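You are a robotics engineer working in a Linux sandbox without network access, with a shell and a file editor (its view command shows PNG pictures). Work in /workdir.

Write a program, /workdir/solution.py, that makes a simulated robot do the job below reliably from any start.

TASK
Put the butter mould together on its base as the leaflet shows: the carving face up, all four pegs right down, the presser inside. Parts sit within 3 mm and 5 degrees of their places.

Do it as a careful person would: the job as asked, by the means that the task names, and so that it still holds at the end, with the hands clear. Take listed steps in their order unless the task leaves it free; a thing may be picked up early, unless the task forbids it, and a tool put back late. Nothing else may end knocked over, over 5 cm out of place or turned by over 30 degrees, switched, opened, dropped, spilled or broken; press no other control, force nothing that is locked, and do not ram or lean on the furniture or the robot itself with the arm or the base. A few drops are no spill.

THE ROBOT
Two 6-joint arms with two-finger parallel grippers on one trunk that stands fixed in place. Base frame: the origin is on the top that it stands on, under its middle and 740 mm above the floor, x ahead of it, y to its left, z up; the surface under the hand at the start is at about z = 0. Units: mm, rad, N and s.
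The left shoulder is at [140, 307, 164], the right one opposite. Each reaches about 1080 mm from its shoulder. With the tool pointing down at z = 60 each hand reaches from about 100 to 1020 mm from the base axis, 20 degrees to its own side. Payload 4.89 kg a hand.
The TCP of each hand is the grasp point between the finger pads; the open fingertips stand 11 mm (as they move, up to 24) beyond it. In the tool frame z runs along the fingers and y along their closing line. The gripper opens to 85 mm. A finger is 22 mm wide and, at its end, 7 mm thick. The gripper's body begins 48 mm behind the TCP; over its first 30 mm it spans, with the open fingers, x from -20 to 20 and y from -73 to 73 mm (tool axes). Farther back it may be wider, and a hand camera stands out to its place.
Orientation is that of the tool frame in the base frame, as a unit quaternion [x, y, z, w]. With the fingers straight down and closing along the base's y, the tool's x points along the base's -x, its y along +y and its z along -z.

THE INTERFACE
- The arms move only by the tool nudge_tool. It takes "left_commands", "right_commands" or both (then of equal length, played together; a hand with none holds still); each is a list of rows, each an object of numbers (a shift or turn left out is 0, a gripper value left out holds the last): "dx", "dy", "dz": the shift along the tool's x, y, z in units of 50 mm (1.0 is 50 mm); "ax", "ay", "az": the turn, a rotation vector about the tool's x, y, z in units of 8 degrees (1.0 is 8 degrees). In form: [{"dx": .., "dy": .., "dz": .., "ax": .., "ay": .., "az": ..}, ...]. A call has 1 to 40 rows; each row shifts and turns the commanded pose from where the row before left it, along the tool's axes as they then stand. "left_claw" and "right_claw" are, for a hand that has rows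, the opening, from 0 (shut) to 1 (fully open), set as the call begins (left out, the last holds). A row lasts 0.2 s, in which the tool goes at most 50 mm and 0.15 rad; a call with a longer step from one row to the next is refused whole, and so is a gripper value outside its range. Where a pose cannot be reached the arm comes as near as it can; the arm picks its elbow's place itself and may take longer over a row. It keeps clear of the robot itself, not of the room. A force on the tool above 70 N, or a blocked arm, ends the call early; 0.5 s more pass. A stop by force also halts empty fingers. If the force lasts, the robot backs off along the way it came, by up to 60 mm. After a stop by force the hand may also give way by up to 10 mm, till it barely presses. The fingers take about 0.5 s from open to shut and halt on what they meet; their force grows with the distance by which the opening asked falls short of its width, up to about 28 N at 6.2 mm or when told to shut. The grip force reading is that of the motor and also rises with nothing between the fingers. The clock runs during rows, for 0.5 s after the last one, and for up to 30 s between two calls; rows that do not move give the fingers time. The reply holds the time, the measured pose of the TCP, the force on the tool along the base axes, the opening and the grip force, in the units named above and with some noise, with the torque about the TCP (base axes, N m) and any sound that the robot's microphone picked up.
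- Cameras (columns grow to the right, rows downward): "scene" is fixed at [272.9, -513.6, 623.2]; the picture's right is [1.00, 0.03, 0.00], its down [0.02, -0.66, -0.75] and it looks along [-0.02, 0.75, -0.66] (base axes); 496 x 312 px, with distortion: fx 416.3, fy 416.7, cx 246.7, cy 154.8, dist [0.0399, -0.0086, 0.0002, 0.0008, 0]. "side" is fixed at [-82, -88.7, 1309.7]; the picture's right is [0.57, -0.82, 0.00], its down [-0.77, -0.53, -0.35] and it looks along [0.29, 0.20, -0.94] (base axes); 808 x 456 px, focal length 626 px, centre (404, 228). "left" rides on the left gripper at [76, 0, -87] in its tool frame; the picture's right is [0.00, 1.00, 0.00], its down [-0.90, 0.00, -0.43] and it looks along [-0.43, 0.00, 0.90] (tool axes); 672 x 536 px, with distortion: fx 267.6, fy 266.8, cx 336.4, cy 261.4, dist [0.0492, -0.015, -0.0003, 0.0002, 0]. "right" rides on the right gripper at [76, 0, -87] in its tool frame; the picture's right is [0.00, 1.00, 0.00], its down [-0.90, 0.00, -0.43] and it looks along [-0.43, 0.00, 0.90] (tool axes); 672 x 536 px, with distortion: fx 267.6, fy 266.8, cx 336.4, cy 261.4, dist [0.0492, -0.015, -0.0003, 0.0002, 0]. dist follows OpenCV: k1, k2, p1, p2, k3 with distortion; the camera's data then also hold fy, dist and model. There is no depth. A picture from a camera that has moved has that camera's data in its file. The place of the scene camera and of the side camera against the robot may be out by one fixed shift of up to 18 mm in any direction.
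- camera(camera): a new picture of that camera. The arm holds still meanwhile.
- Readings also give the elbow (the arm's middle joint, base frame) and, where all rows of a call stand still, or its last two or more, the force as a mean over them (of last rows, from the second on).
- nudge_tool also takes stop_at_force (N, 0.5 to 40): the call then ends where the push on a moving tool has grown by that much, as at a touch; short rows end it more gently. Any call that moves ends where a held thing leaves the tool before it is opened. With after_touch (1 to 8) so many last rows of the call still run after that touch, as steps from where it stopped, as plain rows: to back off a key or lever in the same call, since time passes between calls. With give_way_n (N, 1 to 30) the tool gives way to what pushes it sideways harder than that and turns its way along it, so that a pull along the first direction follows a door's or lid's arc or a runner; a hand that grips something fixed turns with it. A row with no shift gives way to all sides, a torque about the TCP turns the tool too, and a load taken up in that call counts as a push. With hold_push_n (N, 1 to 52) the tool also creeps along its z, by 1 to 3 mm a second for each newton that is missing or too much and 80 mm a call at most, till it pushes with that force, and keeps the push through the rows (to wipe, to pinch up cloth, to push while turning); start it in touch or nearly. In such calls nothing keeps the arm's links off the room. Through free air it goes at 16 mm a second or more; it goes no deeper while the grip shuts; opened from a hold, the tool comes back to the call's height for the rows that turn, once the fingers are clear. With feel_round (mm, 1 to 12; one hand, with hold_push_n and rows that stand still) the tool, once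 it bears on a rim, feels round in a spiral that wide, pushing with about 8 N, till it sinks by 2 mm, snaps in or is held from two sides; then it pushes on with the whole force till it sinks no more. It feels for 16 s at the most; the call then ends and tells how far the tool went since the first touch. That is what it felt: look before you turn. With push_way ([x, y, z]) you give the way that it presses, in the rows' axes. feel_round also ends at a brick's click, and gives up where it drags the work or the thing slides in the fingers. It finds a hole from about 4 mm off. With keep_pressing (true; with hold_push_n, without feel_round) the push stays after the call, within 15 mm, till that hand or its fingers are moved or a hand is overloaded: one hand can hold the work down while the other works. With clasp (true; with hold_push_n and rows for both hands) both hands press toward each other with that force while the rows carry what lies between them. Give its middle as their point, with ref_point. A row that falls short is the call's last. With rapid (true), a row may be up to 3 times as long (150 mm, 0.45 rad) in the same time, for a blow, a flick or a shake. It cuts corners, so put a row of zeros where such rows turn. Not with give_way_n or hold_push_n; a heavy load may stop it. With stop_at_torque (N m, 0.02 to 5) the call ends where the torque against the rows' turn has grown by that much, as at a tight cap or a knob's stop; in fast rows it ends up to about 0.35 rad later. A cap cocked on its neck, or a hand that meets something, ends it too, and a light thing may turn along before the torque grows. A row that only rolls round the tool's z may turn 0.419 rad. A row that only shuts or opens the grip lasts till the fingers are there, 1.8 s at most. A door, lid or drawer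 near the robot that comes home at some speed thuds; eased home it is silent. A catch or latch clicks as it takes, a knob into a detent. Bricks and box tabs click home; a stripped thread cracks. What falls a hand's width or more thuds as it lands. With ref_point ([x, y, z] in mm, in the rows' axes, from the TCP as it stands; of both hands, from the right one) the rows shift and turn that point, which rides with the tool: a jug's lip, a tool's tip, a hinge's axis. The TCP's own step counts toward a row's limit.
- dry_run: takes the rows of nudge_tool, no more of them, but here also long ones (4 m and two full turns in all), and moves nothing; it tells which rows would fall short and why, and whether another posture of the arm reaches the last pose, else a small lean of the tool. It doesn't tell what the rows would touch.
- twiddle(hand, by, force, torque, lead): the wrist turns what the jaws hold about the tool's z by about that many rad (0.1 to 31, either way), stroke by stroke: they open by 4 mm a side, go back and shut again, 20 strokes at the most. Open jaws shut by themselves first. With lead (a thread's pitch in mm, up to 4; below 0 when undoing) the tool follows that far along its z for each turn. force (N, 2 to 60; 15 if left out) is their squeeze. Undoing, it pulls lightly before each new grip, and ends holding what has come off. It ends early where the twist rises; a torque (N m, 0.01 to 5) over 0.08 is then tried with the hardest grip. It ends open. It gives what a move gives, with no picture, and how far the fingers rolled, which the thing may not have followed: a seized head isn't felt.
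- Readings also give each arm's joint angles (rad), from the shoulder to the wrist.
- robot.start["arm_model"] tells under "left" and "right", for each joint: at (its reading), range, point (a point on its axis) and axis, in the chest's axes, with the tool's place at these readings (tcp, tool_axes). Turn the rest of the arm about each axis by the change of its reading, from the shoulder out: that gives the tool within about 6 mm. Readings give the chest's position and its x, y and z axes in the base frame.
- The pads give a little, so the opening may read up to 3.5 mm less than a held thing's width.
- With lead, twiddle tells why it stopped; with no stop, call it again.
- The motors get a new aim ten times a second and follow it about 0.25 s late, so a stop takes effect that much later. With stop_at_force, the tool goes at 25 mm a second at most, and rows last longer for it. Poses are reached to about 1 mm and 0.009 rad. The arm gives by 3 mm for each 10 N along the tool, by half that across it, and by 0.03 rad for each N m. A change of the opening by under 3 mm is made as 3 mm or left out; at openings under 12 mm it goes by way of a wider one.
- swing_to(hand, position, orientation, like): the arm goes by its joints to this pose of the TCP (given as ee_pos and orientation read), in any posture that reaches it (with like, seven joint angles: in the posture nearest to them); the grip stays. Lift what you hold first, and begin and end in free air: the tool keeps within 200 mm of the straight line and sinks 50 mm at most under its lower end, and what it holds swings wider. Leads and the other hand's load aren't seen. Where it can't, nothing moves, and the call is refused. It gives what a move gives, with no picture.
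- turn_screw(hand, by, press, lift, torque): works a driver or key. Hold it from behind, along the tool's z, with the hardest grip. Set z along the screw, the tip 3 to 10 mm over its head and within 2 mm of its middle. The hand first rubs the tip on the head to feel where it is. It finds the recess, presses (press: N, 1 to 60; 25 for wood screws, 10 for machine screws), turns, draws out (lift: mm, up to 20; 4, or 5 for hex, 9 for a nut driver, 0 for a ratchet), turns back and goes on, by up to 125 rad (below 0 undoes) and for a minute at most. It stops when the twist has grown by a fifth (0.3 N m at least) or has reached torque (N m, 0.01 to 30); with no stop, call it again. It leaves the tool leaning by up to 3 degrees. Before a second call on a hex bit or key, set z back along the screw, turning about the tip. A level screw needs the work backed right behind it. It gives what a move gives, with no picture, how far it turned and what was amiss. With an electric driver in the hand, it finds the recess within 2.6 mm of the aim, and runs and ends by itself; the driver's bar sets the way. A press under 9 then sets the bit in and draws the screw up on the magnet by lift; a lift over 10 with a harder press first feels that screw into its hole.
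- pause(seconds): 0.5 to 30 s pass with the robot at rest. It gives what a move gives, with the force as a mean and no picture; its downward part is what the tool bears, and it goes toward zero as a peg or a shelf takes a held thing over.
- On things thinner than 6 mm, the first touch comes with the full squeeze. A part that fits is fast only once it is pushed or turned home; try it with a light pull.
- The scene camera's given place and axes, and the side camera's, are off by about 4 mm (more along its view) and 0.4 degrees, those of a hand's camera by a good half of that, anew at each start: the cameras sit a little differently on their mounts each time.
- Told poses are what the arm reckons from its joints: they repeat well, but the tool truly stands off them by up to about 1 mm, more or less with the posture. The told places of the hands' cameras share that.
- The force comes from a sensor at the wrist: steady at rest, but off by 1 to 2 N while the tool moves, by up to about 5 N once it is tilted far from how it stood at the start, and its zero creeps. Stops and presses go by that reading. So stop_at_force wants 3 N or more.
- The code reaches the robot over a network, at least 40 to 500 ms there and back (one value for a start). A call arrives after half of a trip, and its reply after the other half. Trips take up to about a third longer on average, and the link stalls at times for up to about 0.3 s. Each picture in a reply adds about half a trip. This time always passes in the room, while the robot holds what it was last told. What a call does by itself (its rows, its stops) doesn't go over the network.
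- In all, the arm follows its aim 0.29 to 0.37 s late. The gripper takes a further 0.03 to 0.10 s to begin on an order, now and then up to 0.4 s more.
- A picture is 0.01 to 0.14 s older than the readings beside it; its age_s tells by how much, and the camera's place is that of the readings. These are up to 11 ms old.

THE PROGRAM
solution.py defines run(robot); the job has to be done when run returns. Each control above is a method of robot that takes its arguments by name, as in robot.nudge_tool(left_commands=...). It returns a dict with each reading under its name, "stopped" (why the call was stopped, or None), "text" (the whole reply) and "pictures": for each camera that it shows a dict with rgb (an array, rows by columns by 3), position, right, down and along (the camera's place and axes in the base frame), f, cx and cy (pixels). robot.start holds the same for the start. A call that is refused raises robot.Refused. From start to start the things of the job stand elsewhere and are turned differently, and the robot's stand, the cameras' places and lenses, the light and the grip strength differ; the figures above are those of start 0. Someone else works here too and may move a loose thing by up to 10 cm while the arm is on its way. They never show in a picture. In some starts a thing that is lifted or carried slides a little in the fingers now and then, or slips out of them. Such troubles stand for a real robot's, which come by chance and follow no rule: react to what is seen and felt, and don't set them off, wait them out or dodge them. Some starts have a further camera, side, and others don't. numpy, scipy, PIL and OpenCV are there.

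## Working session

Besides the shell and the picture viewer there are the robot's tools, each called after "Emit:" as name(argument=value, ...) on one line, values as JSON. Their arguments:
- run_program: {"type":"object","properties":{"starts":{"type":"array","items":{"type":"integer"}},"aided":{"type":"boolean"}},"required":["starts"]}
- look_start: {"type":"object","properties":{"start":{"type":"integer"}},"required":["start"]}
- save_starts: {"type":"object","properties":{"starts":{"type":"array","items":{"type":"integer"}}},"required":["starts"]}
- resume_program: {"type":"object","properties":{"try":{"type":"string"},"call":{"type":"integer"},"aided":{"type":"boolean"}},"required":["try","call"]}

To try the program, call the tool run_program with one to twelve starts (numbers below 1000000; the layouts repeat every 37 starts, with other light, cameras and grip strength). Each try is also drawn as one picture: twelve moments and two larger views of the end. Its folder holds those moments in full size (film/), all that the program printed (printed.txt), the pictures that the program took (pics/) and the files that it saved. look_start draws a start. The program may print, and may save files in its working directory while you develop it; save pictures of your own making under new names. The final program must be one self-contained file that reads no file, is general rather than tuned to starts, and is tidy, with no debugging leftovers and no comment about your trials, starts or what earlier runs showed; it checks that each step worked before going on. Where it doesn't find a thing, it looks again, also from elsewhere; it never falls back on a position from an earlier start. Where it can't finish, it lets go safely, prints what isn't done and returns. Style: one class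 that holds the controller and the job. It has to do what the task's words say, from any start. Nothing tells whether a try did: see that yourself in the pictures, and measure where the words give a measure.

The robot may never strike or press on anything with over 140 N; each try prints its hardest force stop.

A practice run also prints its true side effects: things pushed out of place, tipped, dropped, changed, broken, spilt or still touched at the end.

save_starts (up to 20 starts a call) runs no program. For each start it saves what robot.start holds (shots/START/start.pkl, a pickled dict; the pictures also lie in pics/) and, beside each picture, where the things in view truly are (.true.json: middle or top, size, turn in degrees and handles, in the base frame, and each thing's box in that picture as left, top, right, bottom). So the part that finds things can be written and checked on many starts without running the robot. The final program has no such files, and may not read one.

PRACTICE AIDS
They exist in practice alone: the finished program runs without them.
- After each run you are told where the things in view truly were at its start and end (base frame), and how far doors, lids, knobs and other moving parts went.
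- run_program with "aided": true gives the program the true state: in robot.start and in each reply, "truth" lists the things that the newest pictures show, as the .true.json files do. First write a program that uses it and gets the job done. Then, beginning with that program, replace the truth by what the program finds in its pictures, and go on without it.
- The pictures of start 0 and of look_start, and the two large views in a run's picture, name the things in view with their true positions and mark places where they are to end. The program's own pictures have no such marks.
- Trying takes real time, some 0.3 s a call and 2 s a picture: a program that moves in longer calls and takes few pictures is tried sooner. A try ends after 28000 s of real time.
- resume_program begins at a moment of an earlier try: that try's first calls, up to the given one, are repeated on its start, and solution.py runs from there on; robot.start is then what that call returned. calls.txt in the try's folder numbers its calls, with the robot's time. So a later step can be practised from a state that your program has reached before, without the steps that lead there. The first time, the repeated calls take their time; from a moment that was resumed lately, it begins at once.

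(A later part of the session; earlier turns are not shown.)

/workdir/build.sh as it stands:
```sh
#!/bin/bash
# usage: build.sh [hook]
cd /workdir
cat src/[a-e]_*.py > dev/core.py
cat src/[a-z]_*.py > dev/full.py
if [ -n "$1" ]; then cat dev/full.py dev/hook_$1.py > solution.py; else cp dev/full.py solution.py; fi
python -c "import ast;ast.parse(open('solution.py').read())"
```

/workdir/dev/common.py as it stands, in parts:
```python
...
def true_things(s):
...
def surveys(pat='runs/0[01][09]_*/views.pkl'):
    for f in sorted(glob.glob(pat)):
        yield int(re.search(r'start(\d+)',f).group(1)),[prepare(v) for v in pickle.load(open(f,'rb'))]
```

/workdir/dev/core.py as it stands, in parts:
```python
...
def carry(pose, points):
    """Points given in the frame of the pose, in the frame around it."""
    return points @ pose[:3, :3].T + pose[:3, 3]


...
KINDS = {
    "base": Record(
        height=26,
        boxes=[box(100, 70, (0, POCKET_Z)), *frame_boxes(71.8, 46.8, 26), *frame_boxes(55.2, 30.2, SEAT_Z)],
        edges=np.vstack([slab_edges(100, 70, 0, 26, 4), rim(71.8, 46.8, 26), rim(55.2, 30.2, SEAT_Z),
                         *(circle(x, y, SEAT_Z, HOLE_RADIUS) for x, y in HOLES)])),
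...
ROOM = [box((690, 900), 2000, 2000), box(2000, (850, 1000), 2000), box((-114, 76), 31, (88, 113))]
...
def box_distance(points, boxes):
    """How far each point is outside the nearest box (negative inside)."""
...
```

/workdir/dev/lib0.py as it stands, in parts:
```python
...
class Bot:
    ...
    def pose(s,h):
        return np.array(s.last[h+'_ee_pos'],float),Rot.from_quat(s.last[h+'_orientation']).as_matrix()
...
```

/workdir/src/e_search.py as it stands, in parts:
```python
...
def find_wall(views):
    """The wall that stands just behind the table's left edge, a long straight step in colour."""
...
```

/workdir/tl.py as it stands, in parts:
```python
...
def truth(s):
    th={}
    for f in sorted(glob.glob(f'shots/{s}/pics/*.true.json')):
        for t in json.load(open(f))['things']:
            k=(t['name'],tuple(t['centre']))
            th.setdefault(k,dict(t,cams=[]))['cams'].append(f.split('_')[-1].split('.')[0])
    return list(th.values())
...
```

```bash
cd /workdir && cat dev/hook_log.py dev/common.py dev/sv.py dev/taps.sh dev/t9.py; ls runs; ls runs/016_start*; cat tl.py
```

```text
import pickle, traceback
np.set_printoptions(suppress=True, linewidth=200, precision=2)
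LOG = open('log.txt', 'w')
def say(*a): print(*a, file=LOG, flush=True)
def six(T): return np.r_[T[:3, 3], np.degrees(turn_of(T))]
class Spy:
    def __init__(s, r): s.r = r; s.start = r.start; s.Refused = r.Refused; s.n = 0; s.truth = r.start.get('truth')
    def __getattr__(s, name):
        f = getattr(s.r, name)
        def g(**k):
            o = f(**k); s.n += 1
            if o.get('truth'): s.truth = o['truth']
            if name != 'camera':
                h = 'left' if 'left_commands' in k or k.get('hand') == 'left' else 'right'
                opts = {a: (round(b, 2) if isinstance(b, float) else b) for a, b in k.items() if 'commands' not in a}
                say(f"  #{s.n} t{o['t']:.1f} {h[0]} rows{len(k.get(h + '_commands', []))} {opts or ''} pos", np.array(o[h + '_ee_pos']), 'F', np.array(o[h + '_ft_force']), 'w %.1f g %.0f' % (o[h + '_width'], o[h + '_grasp_force']), (o['stopped'] or '')[8:90])
                t = o['text']
                extra = [l for l in t.split('\n') if not l.startswith(('t:', 'left_', 'right_', 'chest', 'truth', 'left joints', 'right joints', 'stopped in'))]
                if any(x.strip() for x in extra): say('      TEXT', ' | '.join(extra)[:500])
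            return o
        return g
VIEWS = []
_fit = fit_thing
def fit_thing(views, thing, others, **o):
    f = _fit(views, thing, others, **o)
    if len(views) < 3:
        say(f'    fit v{views[-1].n} {thing.kind} a{f.agreement:.2f} n{f.count} at', f.pose[:3, 3], 'step', six(inv(thing.pose) @ f.pose))
        views[-1].fits.append((Record(**vars(thing)), f, [Record(**vars(t)) for t in others], o))
    return f
class Dev(MouldBuilder):
    def look(s, hand):
        v = super().look(hand); v.n = len(VIEWS); v.fits = []; v.truth = s.robot.truth; v.call = s.robot.n; VIEWS.append(v); say(f'  #{s.robot.n} look v{v.n}'); return v
    def sight(s, hand, seat, *a):
        t, h = super().sight(hand, seat, *a); say('    SIGHT', s.load[hand].kind, 'h %.1f' % h, six(inv(t) @ s.load[hand].pose)); return t, h
def wrap(name):
    f = getattr(MouldBuilder, name)
    def g(s, *a, **k):
        say(name.upper(), *[getattr(x, 'kind', x) for x in a if isinstance(x, (str, Record))])
        return f(s, *a, **k)
    setattr(Dev, name, g)
for n in ('take', 'put', 'survey', 'fit_part', 'park', 'travel'): wrap(n)
def run(robot):
    m = Dev(Spy(robot))
    try: m.build()
    except Exception:
        say(traceback.format_exc()); print(traceback.format_exc()[-120:])
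    for v in VIEWS:
        v.jpg = cv2.imencode('.png', v.rgb)[1]
        for k in ('image', 'free', 'wood', 'rgb'): delattr(v, k)
    pickle.dump(VIEWS, open('views.pkl', 'wb'))
import sys,pickle,time,glob,re; sys.path[:0]=['.','dev']
from core import *
from tl import truth
np.set_printoptions(suppress=True,linewidth=200,precision=2)
NAMES={'mould base':'base','carved plate':'plate','end board':'end board','side board':'side board','corner peg':'peg','butter presser':'presser','peg block':'peg block','leaflet':'leaflet'}
def true_things(s):
    out=[]
    for t in truth(s%37):
        if t['name'] in NAMES:
            T=flat_pose(*t['centre'][:2],t['foot_top_z'][0],np.radians(t['yaw']))
            if t['name']=='leaflet': T=T@flat_pose(0,-96.5)
            out.append(Record(kind=NAMES[t['name']],pose=T))
    if not any(t.kind=='peg block' for t in out):
        P=[t.pose for t in out if t.kind=='peg']; c=np.mean([p[:2,3] for p in P],0); out.append(Record(kind='peg block',pose=flat_pose(*c,0,yaw_of(P[0]))))
    return out
def err(T,kind,TT):
    return min((round(float(norm(T[:2,3]-t.pose[:2,3])),1),round(float((np.degrees(yaw_of(T)-yaw_of(t.pose))+90)%180-90),1)) for t in TT if t.kind==kind)
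def surveys(pat='runs/0[01][09]_*/views.pkl'):
    for f in sorted(glob.glob(pat)):
        yield int(re.search(r'start(\d+)',f).group(1)),[prepare(v) for v in pickle.load(open(f,'rb'))]
"""sv.py run v1 v2 ... [-z x0,y0,x1,y1,scale] [-n]: logged views with the fits drawn in"""
import sys; sys.path[:0]=['.','dev']
from core import *
import pickle
def load(run):
    V=pickle.load(open(f'runs/{run}/views.pkl','rb'))
    for v in V: v.rgb=cv2.imdecode(v.jpg,1)
    return V
def draw(v,crop=(0,0,672,440),k=1,marks=True,fits=None):
    prepare(v); x0,y0,x1,y1=crop
    im=cv2.resize(v.rgb[y0:y1,x0:x1,::-1],None,fx=k,fy=k,interpolation=cv2.INTER_CUBIC).copy()
    im=np.clip(im*1.25,0,255).astype(np.uint8)
    if marks:
        for (t0,f,others,o),c in zip(fits or v.fits,[(0,255,0),(255,255,0),(0,255,255),(255,0,255)]*5):
            px=visible_edges(v,f.kind,f.pose,solid_of(others))[1]
            for p in ((px-[x0,y0]+.5)*k-.5): cv2.circle(im,(int(p[0]*8),int(p[1]*8)),4*int(k>1.5)+3,c,-1,cv2.LINE_AA,3)
    cv2.putText(im,f'v{v.n}',(4,16),0,.55,(255,255,255),1)
    return im
def sheet(ims,out='a.jpg',W=1400):
    n=max(1,W//ims[0].shape[1]); n=min(n,len(ims)); ims=ims+[ims[0]*0]*(-len(ims)%n)
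    cv2.imwrite(out,np.vstack([np.hstack(ims[i:i+n]) for i in range(0,len(ims),n)]),[1,88])
if __name__=='__main__':
    a=sys.argv[1:]; crop=(0,0,672,440); k=1; marks='-n' not in a
    if not marks: a.remove('-n')
    if '-z' in a:
        i=a.index('-z'); z=[float(x) for x in a[i+1].split(',')]; crop=tuple(map(int,z[:4])); k=z[4]; del a[i:i+2]
    V=load(a[0]); sheet([draw(V[int(i)],crop,k,marks) for i in a[1:]])
#!/bin/bash
for d in runs/$1*; do echo -n "${d#runs/}:"; grep -E "^TAKE|SIGHT|left the tool|^SURVEY" $d/log.txt | awk '{if($1=="TAKE"){printf " | %s",substr($3,1,3);n=0} else if($1=="SIGHT"){n++; if(n>2){for(i=1;i<NF;i++)if($i=="h")printf " %s",$(i+1)}} else if($1=="SURVEY")printf " SV"; else printf " SLIP"}'; echo; done
from common import *
def effort(hand,a,b): return np.abs(solve_arm(hand,a)-solve_arm(hand,b))@JOINT_LEVER/1500
for s in [int(a) for a in sys.argv[1:]] or range(37):
    TT=true_things(s); base=[t for t in TT if t.kind=='base'][0]; o=[]; t0=time.time()
    for kind in('plate','end board','side board','peg','presser'):
        free=seats(kind)
        for th in [t for t in TT if t.kind==kind]:
            boxes=ROOM+solid_of([t for t in TT if t is not th])
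            b=best_transfer(th,[base.pose@f for f in free],boxes,effort)
            if b.cost<np.inf:
                g=b.grasp; pit=np.degrees(np.arcsin(g[2,0])); sl=(g@[0,0,tip_reach(KINDS[kind].width),1])[0]
                o.append(f'{b.hand[0]}'+(f'[{kind[:3]} c{b.cost:.0f} p{pit:.0f} s{sl:.0f}]' if b.cost>5 else '')); th.pose=base.pose@free.pop(b.index)
            else:
                pk=[(h,round(c)) for c,g in grasps(kind) for h in HANDS if awkwardness(h,kind,th.pose,g,boxes)<np.inf][:2]
                o.append(f'<{kind} NONE {th.pose[:2,3]} {pk}>'); th.pose=base.pose@free.pop(0)
    print(s,' '.join(o),'%.1f'%(time.time()-t0))
003_start0
004_start0
005_start0
006_start20
007_start20
008_start20
009_start0
009_start11
009_start2
010_start1
010_start14
010_start17
010_start21
010_start25
010_start26
010_start30
010_start31
010_start33
010_start36
010_start8
010_start9
011_start0
012_start0
013_start1
013_start3
013_start4
013_start5
013_start6
013_start7
014_start1
014_start3
014_start4
014_start7
015_start3
016_start1
016_start10
016_start12
016_start13
016_start15
016_start4
016_start6
016_start7
runs/016_start1:
log.txt
pics
printed.txt
solution.py

runs/016_start10:
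calls.txt
film
film.png
log.txt
pics
printed.txt
solution.py
views.pkl

runs/016_start12:
log.txt
pics
printed.txt
solution.py

runs/016_start13:
calls.txt
film
film.png
log.txt
pics
printed.txt
solution.py
views.pkl

runs/016_start15:
calls.txt
film
film.png
log.txt
pics
printed.txt
solution.py
views.pkl

runs/016_start4:
calls.txt
film
film.png
log.txt
pics
printed.txt
solution.py
views.pkl

runs/016_start6:
calls.txt
film
film.png
log.txt
pics
printed.txt
solution.py
views.pkl

runs/016_start7:
calls.txt
film
film.png
log.txt
pics
printed.txt
solution.py
views.pkl
import json,glob,pickle,numpy as np
def truth(s):
    th={}
    for f in sorted(glob.glob(f'shots/{s}/pics/*.true.json')):
        for t in json.load(open(f))['things']:
            k=(t['name'],tuple(t['centre']))
            th.setdefault(k,dict(t,cams=[]))['cams'].append(f.split('_')[-1].split('.')[0])
    return list(th.values())
if __name__=='__main__':
    for s in range(37):
        st=pickle.load(open(f'shots/{s}/start.pkl','rb'))
        print('==',s,st['left_ee_pos'],st['right_ee_pos'],list(st['pictures']),st['chest position'],st['pictures']['scene']['position'], st['pictures'].get('side',{}).get('position'))
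        if s<8:
          for t in sorted(truth(s),key=lambda t:t['name']):
            print('   ',t['name'],t['centre'],t['size'],t['yaw'],t['tilt'],t['cams'])
```

View /workdir/start0/pics/000_scene.png

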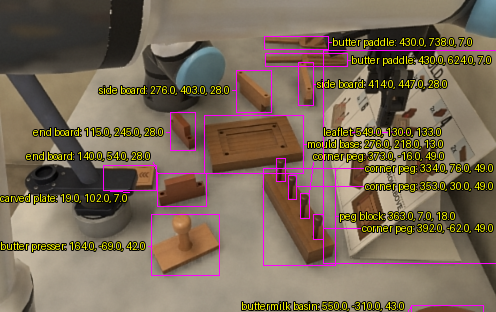

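View /workdir/start0/pics/000_side.png

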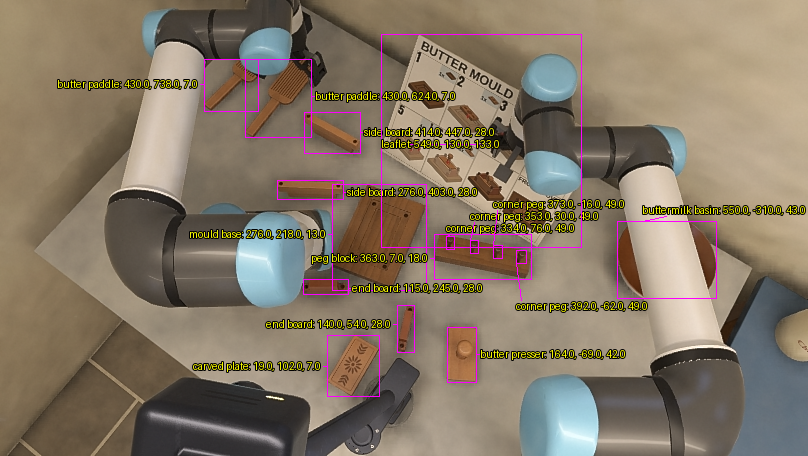

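View /workdir/runs/016_start10/film.png

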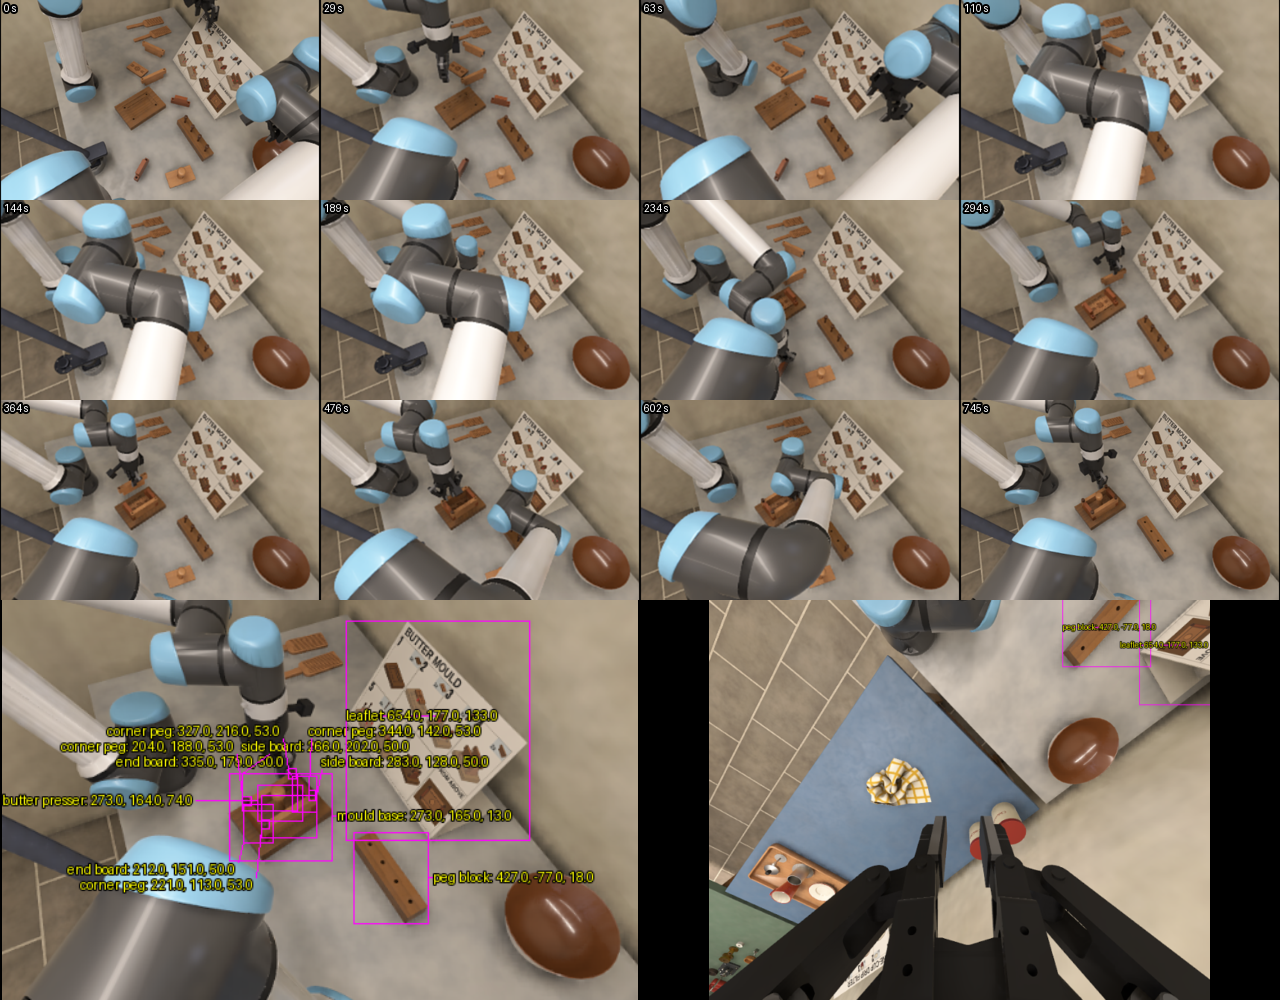

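```bash
cd /workdir && rm -f dev/cal.pkl && for r in 012 013 014 015 016; do dev/taps.sh $r; done; grep -h -B3 -A1 "left the tool" runs/01[2-6]*/log.txt | cut -c1-220 | head -80; df -h /workdir | tail -1; du -sh runs
```

```text
012_start0: SV | pla | end | end SLIP SV
013_start1: SV | pla | end | end | sid SV | sid
013_start3: SV | pla | end | end | sid SV | sid
013_start4: SV | pla | end | end | sid SV | sid
013_start5: SV | pla | end | end | sid | sid SLIP SV
013_start6: SV | pla | end | end | sid SV | sid
013_start7: SV | pla | end | end | sid | sid
014_start1: SV | pla
014_start3: SV | pla
014_start4: SV | pla
014_start7: SV | pla
015_start3: SV | pla 0.2 | end 4.1 3.6 0.1 | end 4.6 0.7 | sid SLIP SV | sid 0.2 | sid 0.3 | peg 66.3 66.0
016_start1: SV | pla 0.2 | end 4.3 4.3 0.3 | end 0.4 | sid 0.4 | sid 1.4 | peg
016_start10: SV | pla 2.5 2.5 3.1 -0.1 | end 3.7 3.6 3.9 3.7 3.5 -0.1 | end 4.7 4.3 0.6 | sid 0.4 | sid 0.1 | peg 1.3 | peg 0.4 | peg 7.2 7.8 7.1 7.2 -0.1 | peg -0.1 | pre -0.9
016_start12: SV | pla 0.3 | end 3.7 3.5 3.3 4.2 3.4 4.1 3.2 0.2 | end 4.4 0.9 | sid 24.9 24.8 24.6
016_start13: SV | pla 0.1 | end 3.5 0.9 | end 4.2 4.2 4.1 0.8 | sid 24.5 0.2 | sid 25.2 24.0 26.3 0.7 | peg 1.0 | peg 8.2 1.5 | peg 1.4 | peg SV | peg 2.4 2.5 2.6 2.6 2.7 3.0 3.1 3.7 3.9
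016_start15: SV | pla SV | pla SV | pla SV | end SLIP SV | end 3.7 1.0
016_start4: SV | pla 0.4 | end 3.7 3.8 0.5 | end 0.6 | sid 0.7 | sid 1.7 | peg 2.8 2.6
016_start6: SV | pla 2.6 2.4 1.6 | end 3.8 4.8 3.6 0.6 | end 0.9 | sid 0.9 | sid 2.3 -0.4 | peg -0.4 | peg 1.3 | peg 2.3 2.2 2.1 2.3
016_start7: SV | pla 0.6 | end SLIP SV | end 0.3 | end SLIP SV
  #92 t162.9 r rows4 {'right_claw': 0.0} pos [140.8  54.   55.7] F [-0.8 -0.3 -0.3] w 16.0 g 28 
  #93 look v30
    fit v30 end board a0.90 n102 at [140.6   54.15   0.28] step [ 0.09 -0.28  0.07  0.02 -0.1   0.1 ]
  #94 t164.8 r rows9  pos [140.5  53.5 145.1] F [-0.5  0.  -0.1] w 0.0 g 22 in row 7 (right hand): the held thing left the tool; the commanded pose is now the
SURVEY
--
  #144 t287.2 r rows4 {'right_claw': 0.0} pos [281.1 425.5  56.6] F [0.  0.3 0. ] w 16.0 g 39 
  #145 look v46
    fit v46 side board a0.90 n96 at [265.57 438.14  -1.27] step [ 0.39 -0.04 -0.86  0.02  0.18 -0.  ]
  #146 t289.7 r rows10  pos [282.2 425.3 177.7] F [-0.4 -0.1 -0.6] w 0.0 g 31 in row 10 (right hand): the held thing left the tool; the commanded pose is now th
      TEXT heard: thud
--
  #116 t232.4 l rows4 {'left_claw': 0.0} pos [455.2 344.5  57. ] F [ 0.7 -0.2  0.2] w 16.0 g 42 
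  #117 look v38
    fit v38 side board a0.86 n98 at [455.46 345.46  -0.27] step [-0.19 -0.16 -0.55  0.03  0.08 -0.06]
  #118 t234.2 l rows11  pos [454.9 344.4 119.4] F [ 0.7 -1.1 -0.3] w 0.0 g 34 in row 5 (left hand): the held thing left the tool; the commanded pose is now the 
SURVEY
--
      TEXT stops so far: 3, the hardest at 73 N
PUT right
TRAVEL right
  #126 t390.2 r rows12  pos [360.9 -48.2 177.7] F [0.6 0.1 0.2] w 0.0 g 17 in row 4 (right hand): the held thing left the tool; the commanded pose is now the
      TEXT heard: thud | stops so far: 3, the hardest at 73 N
--
  #58 t135.9 r rows4 {'right_claw': 0.0} pos [  84.5 -125.5   56.2] F [ 0.4 -0.3 -0.2] w 16.1 g 44 
  #59 look v21
    fit v21 end board a0.84 n100 at [  84.8  -125.82   -0.22] step [ 0.35 -0.1  -0.61  0.03 -0.33 -0.05]
  #60 t137.7 r rows11  pos [  84.  -125.9  109.8] F [ 0.  -0.6 -0.5] w 0.0 g 35 in row 5 (right hand): the held thing left the tool; the commanded pose is now the
SURVEY
--
  #120 t281.1 r rows4 {'right_claw': 0.0} pos [141.9  40.8  55.5] F [-0.5 -0.2  0.4] w 16.1 g 44 
  #121 look v43
    fit v43 end board a0.65 n101 at [137.17  27.34  -1.  ] step [-0.24  0.15 -0.47 -0.05  0.81 -0.07]
  #122 t283.4 r rows11  pos [141.8  40.7 145.9] F [-0.1 -0.2 -1. ] w 0.0 g 35 in row 7 (right hand): the held thing left the tool; the commanded pose is now the
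SURVEY
/dev/vda        252G  3.1G   79G   4% /
1.6G	runs
```

```bash
cd /workdir && ./build.sh log && cat dev/t13.py && cat > dev/t17.py <<'E'
from common import *
for s in range(37):
    TT=true_things(s)
    o=[]
    for t in TT:
        if t.kind in('leaflet',):continue
        P=carry(t.pose,KINDS[t.kind].edges[:,:3]); P[:,2]=100
        d=box_distance(P,ROOM[2:]).min()
        if d<25:o.append((t.kind,round(d),t.pose[:2,3]))
    pad=[t['centre'][:2] for t in truth(s) if 'paddle' in t['name']]; bas=[t['centre'][:2] for t in truth(s) if 'basin' in t['name']]
    lf=[t.pose[:2,3] for t in TT if t.kind=='leaflet']
    print(s,o,'pad',np.round(max(pad,key=lambda p:p[1])) if pad else None,'basin',np.round(bas[0]) if bas else None,'leaf',lf[0].round() if lf else None)
E
python dev/t17.py; cat > dev/t18.py <<'E'
from common import *
for s,V in surveys():
    print(s,find_wall(V[:6]),find_wall(V),end=' | ')
E
python dev/t18.py
```

```text
from common import *
from sv import load
import core,inspect
src=inspect.getsource(find_wall).replace("return max(NEAREST_WALL, edge + 65)","return edge,scores.max(),np.sort(scores[np.abs(ys[4:-4]-edge)>25])[-1]"); exec(src)
def show(s,V):
    b=[t for t in truth(s) if 'basin' in t['name']][0]; e=find_wall(V); print(s,'%d/%d %.2f %.2f'%(b['centre'][1]+1160,*e),end=' | ')
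for s,V in surveys(): show(s,V)
for r in ('016_start15','016_start7','016_start13','016_start4','016_start6','016_start10','013_start5'): show(int(r[9:]),[prepare(v) for v in load(r)[:12]])
0 [('end board', 22, array([140.,  54.]))] pad [430. 738.] basin [ 550. -310.] leaf [452. 130.]
1 [('end board', 24, array([120.,  28.]))] pad None basin [ 600. -410.] leaf [514.  50.]
2 [('base', 10, array([164.,   2.]))] pad None basin [ 600. -460.] leaf [496.  47.]
3 [] pad None basin [ 650. -310.] leaf [548. 251.]
4 [] pad None basin [ 600. -310.] leaf [485. 125.]
5 [] pad [530. 624.] basin [ 650. -310.] leaf [564. 153.]
6 [] pad None basin [ 650. -310.] leaf [560. 103.]
7 [] pad None basin [ 650. -510.] leaf [564.  87.]
8 [] pad None basin [ 650. -360.] leaf [528.  82.]
9 [] pad None basin [ 650. -310.] leaf [542. 167.]
10 [] pad None basin [ 650. -310.] leaf [558. 175.]
11 [] pad [530. 324.] basin [ 650. -610.] leaf [ 532. -125.]
12 [] pad None basin [ 650. -360.] leaf [566.  41.]
13 [] pad None basin [ 650. -410.] leaf [562.  98.]
14 [] pad [430. 624.] basin [ 550. -310.] leaf [448. 241.]
15 [('base', 7, array([188., -32.]))] pad None basin [ 650. -510.] leaf [516. -96.]
16 [] pad [530. 624.] basin [ 650. -310.] leaf [567. 128.]
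17 [('end board', -5, array([110., -42.]))] pad [480. 624.] basin [ 600. -310.] leaf [491.  96.]
18 [] pad None basin [ 650. -410.] leaf [538. 108.]
19 [] pad None basin [ 650. -510.] leaf [546. -98.]
20 [] pad [530. 624.] basin [ 650. -310.] leaf [548. 148.]
21 [] pad None basin [ 650. -510.] leaf [ 516. -148.]
22 [('plate', -7, array([112.,  17.]))] pad None basin [ 650. -410.] leaf [563.  62.]
23 [('plate', 6, array([142.,  29.]))] pad None basin [ 650. -410.] leaf [545. 157.]
24 [] pad None basin [ 650. -360.] leaf [506.  44.]
25 [] pad None basin [ 650. -310.] leaf [545. 167.]
26 [] pad [530. 624.] basin [ 650. -310.] leaf [544. 106.]
27 [] pad None basin [ 650. -310.] leaf [534. 125.]
28 [] pad None basin [ 650. -360.] leaf [554.  59.]
29 [] pad None basin [ 650. -310.] leaf [513.  68.]
30 [('end board', 16, array([ 66., -93.]))] pad None basin [ 600. -360.] leaf [472. -26.]
31 [('plate', 13, array([110., -89.]))] pad None basin [ 650. -610.] leaf [ 534. -249.]
32 [] pad None basin [ 650. -410.] leaf [522.  25.]
33 [('presser', 21, array([ 112., -105.]))] pad None basin [ 650. -310.] leaf [560. 191.]
34 [] pad None basin [ 650. -310.] leaf [546. 200.]
35 [] pad None basin [ 650. -410.] leaf [540.  -0.]
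36 [] pad None basin [ 650. -310.] leaf [561. 200.]
0 595.0 891.0 | 11 595.0 599.0 | 2 753.0 753.0 | 1 799.0 799.0 | 14 595.0 893.0 | 17 595.0 891.0 | 21 713.0 701.0 | 25 595.0 895.0 | 26 595.0 903.0 | 30 595.0 849.0 | 31 603.0 599.0 | 33 595.0 893.0 | 36 595.0 899.0 | 8 595.0 849.0 | 9 595.0 901.0 | 
```

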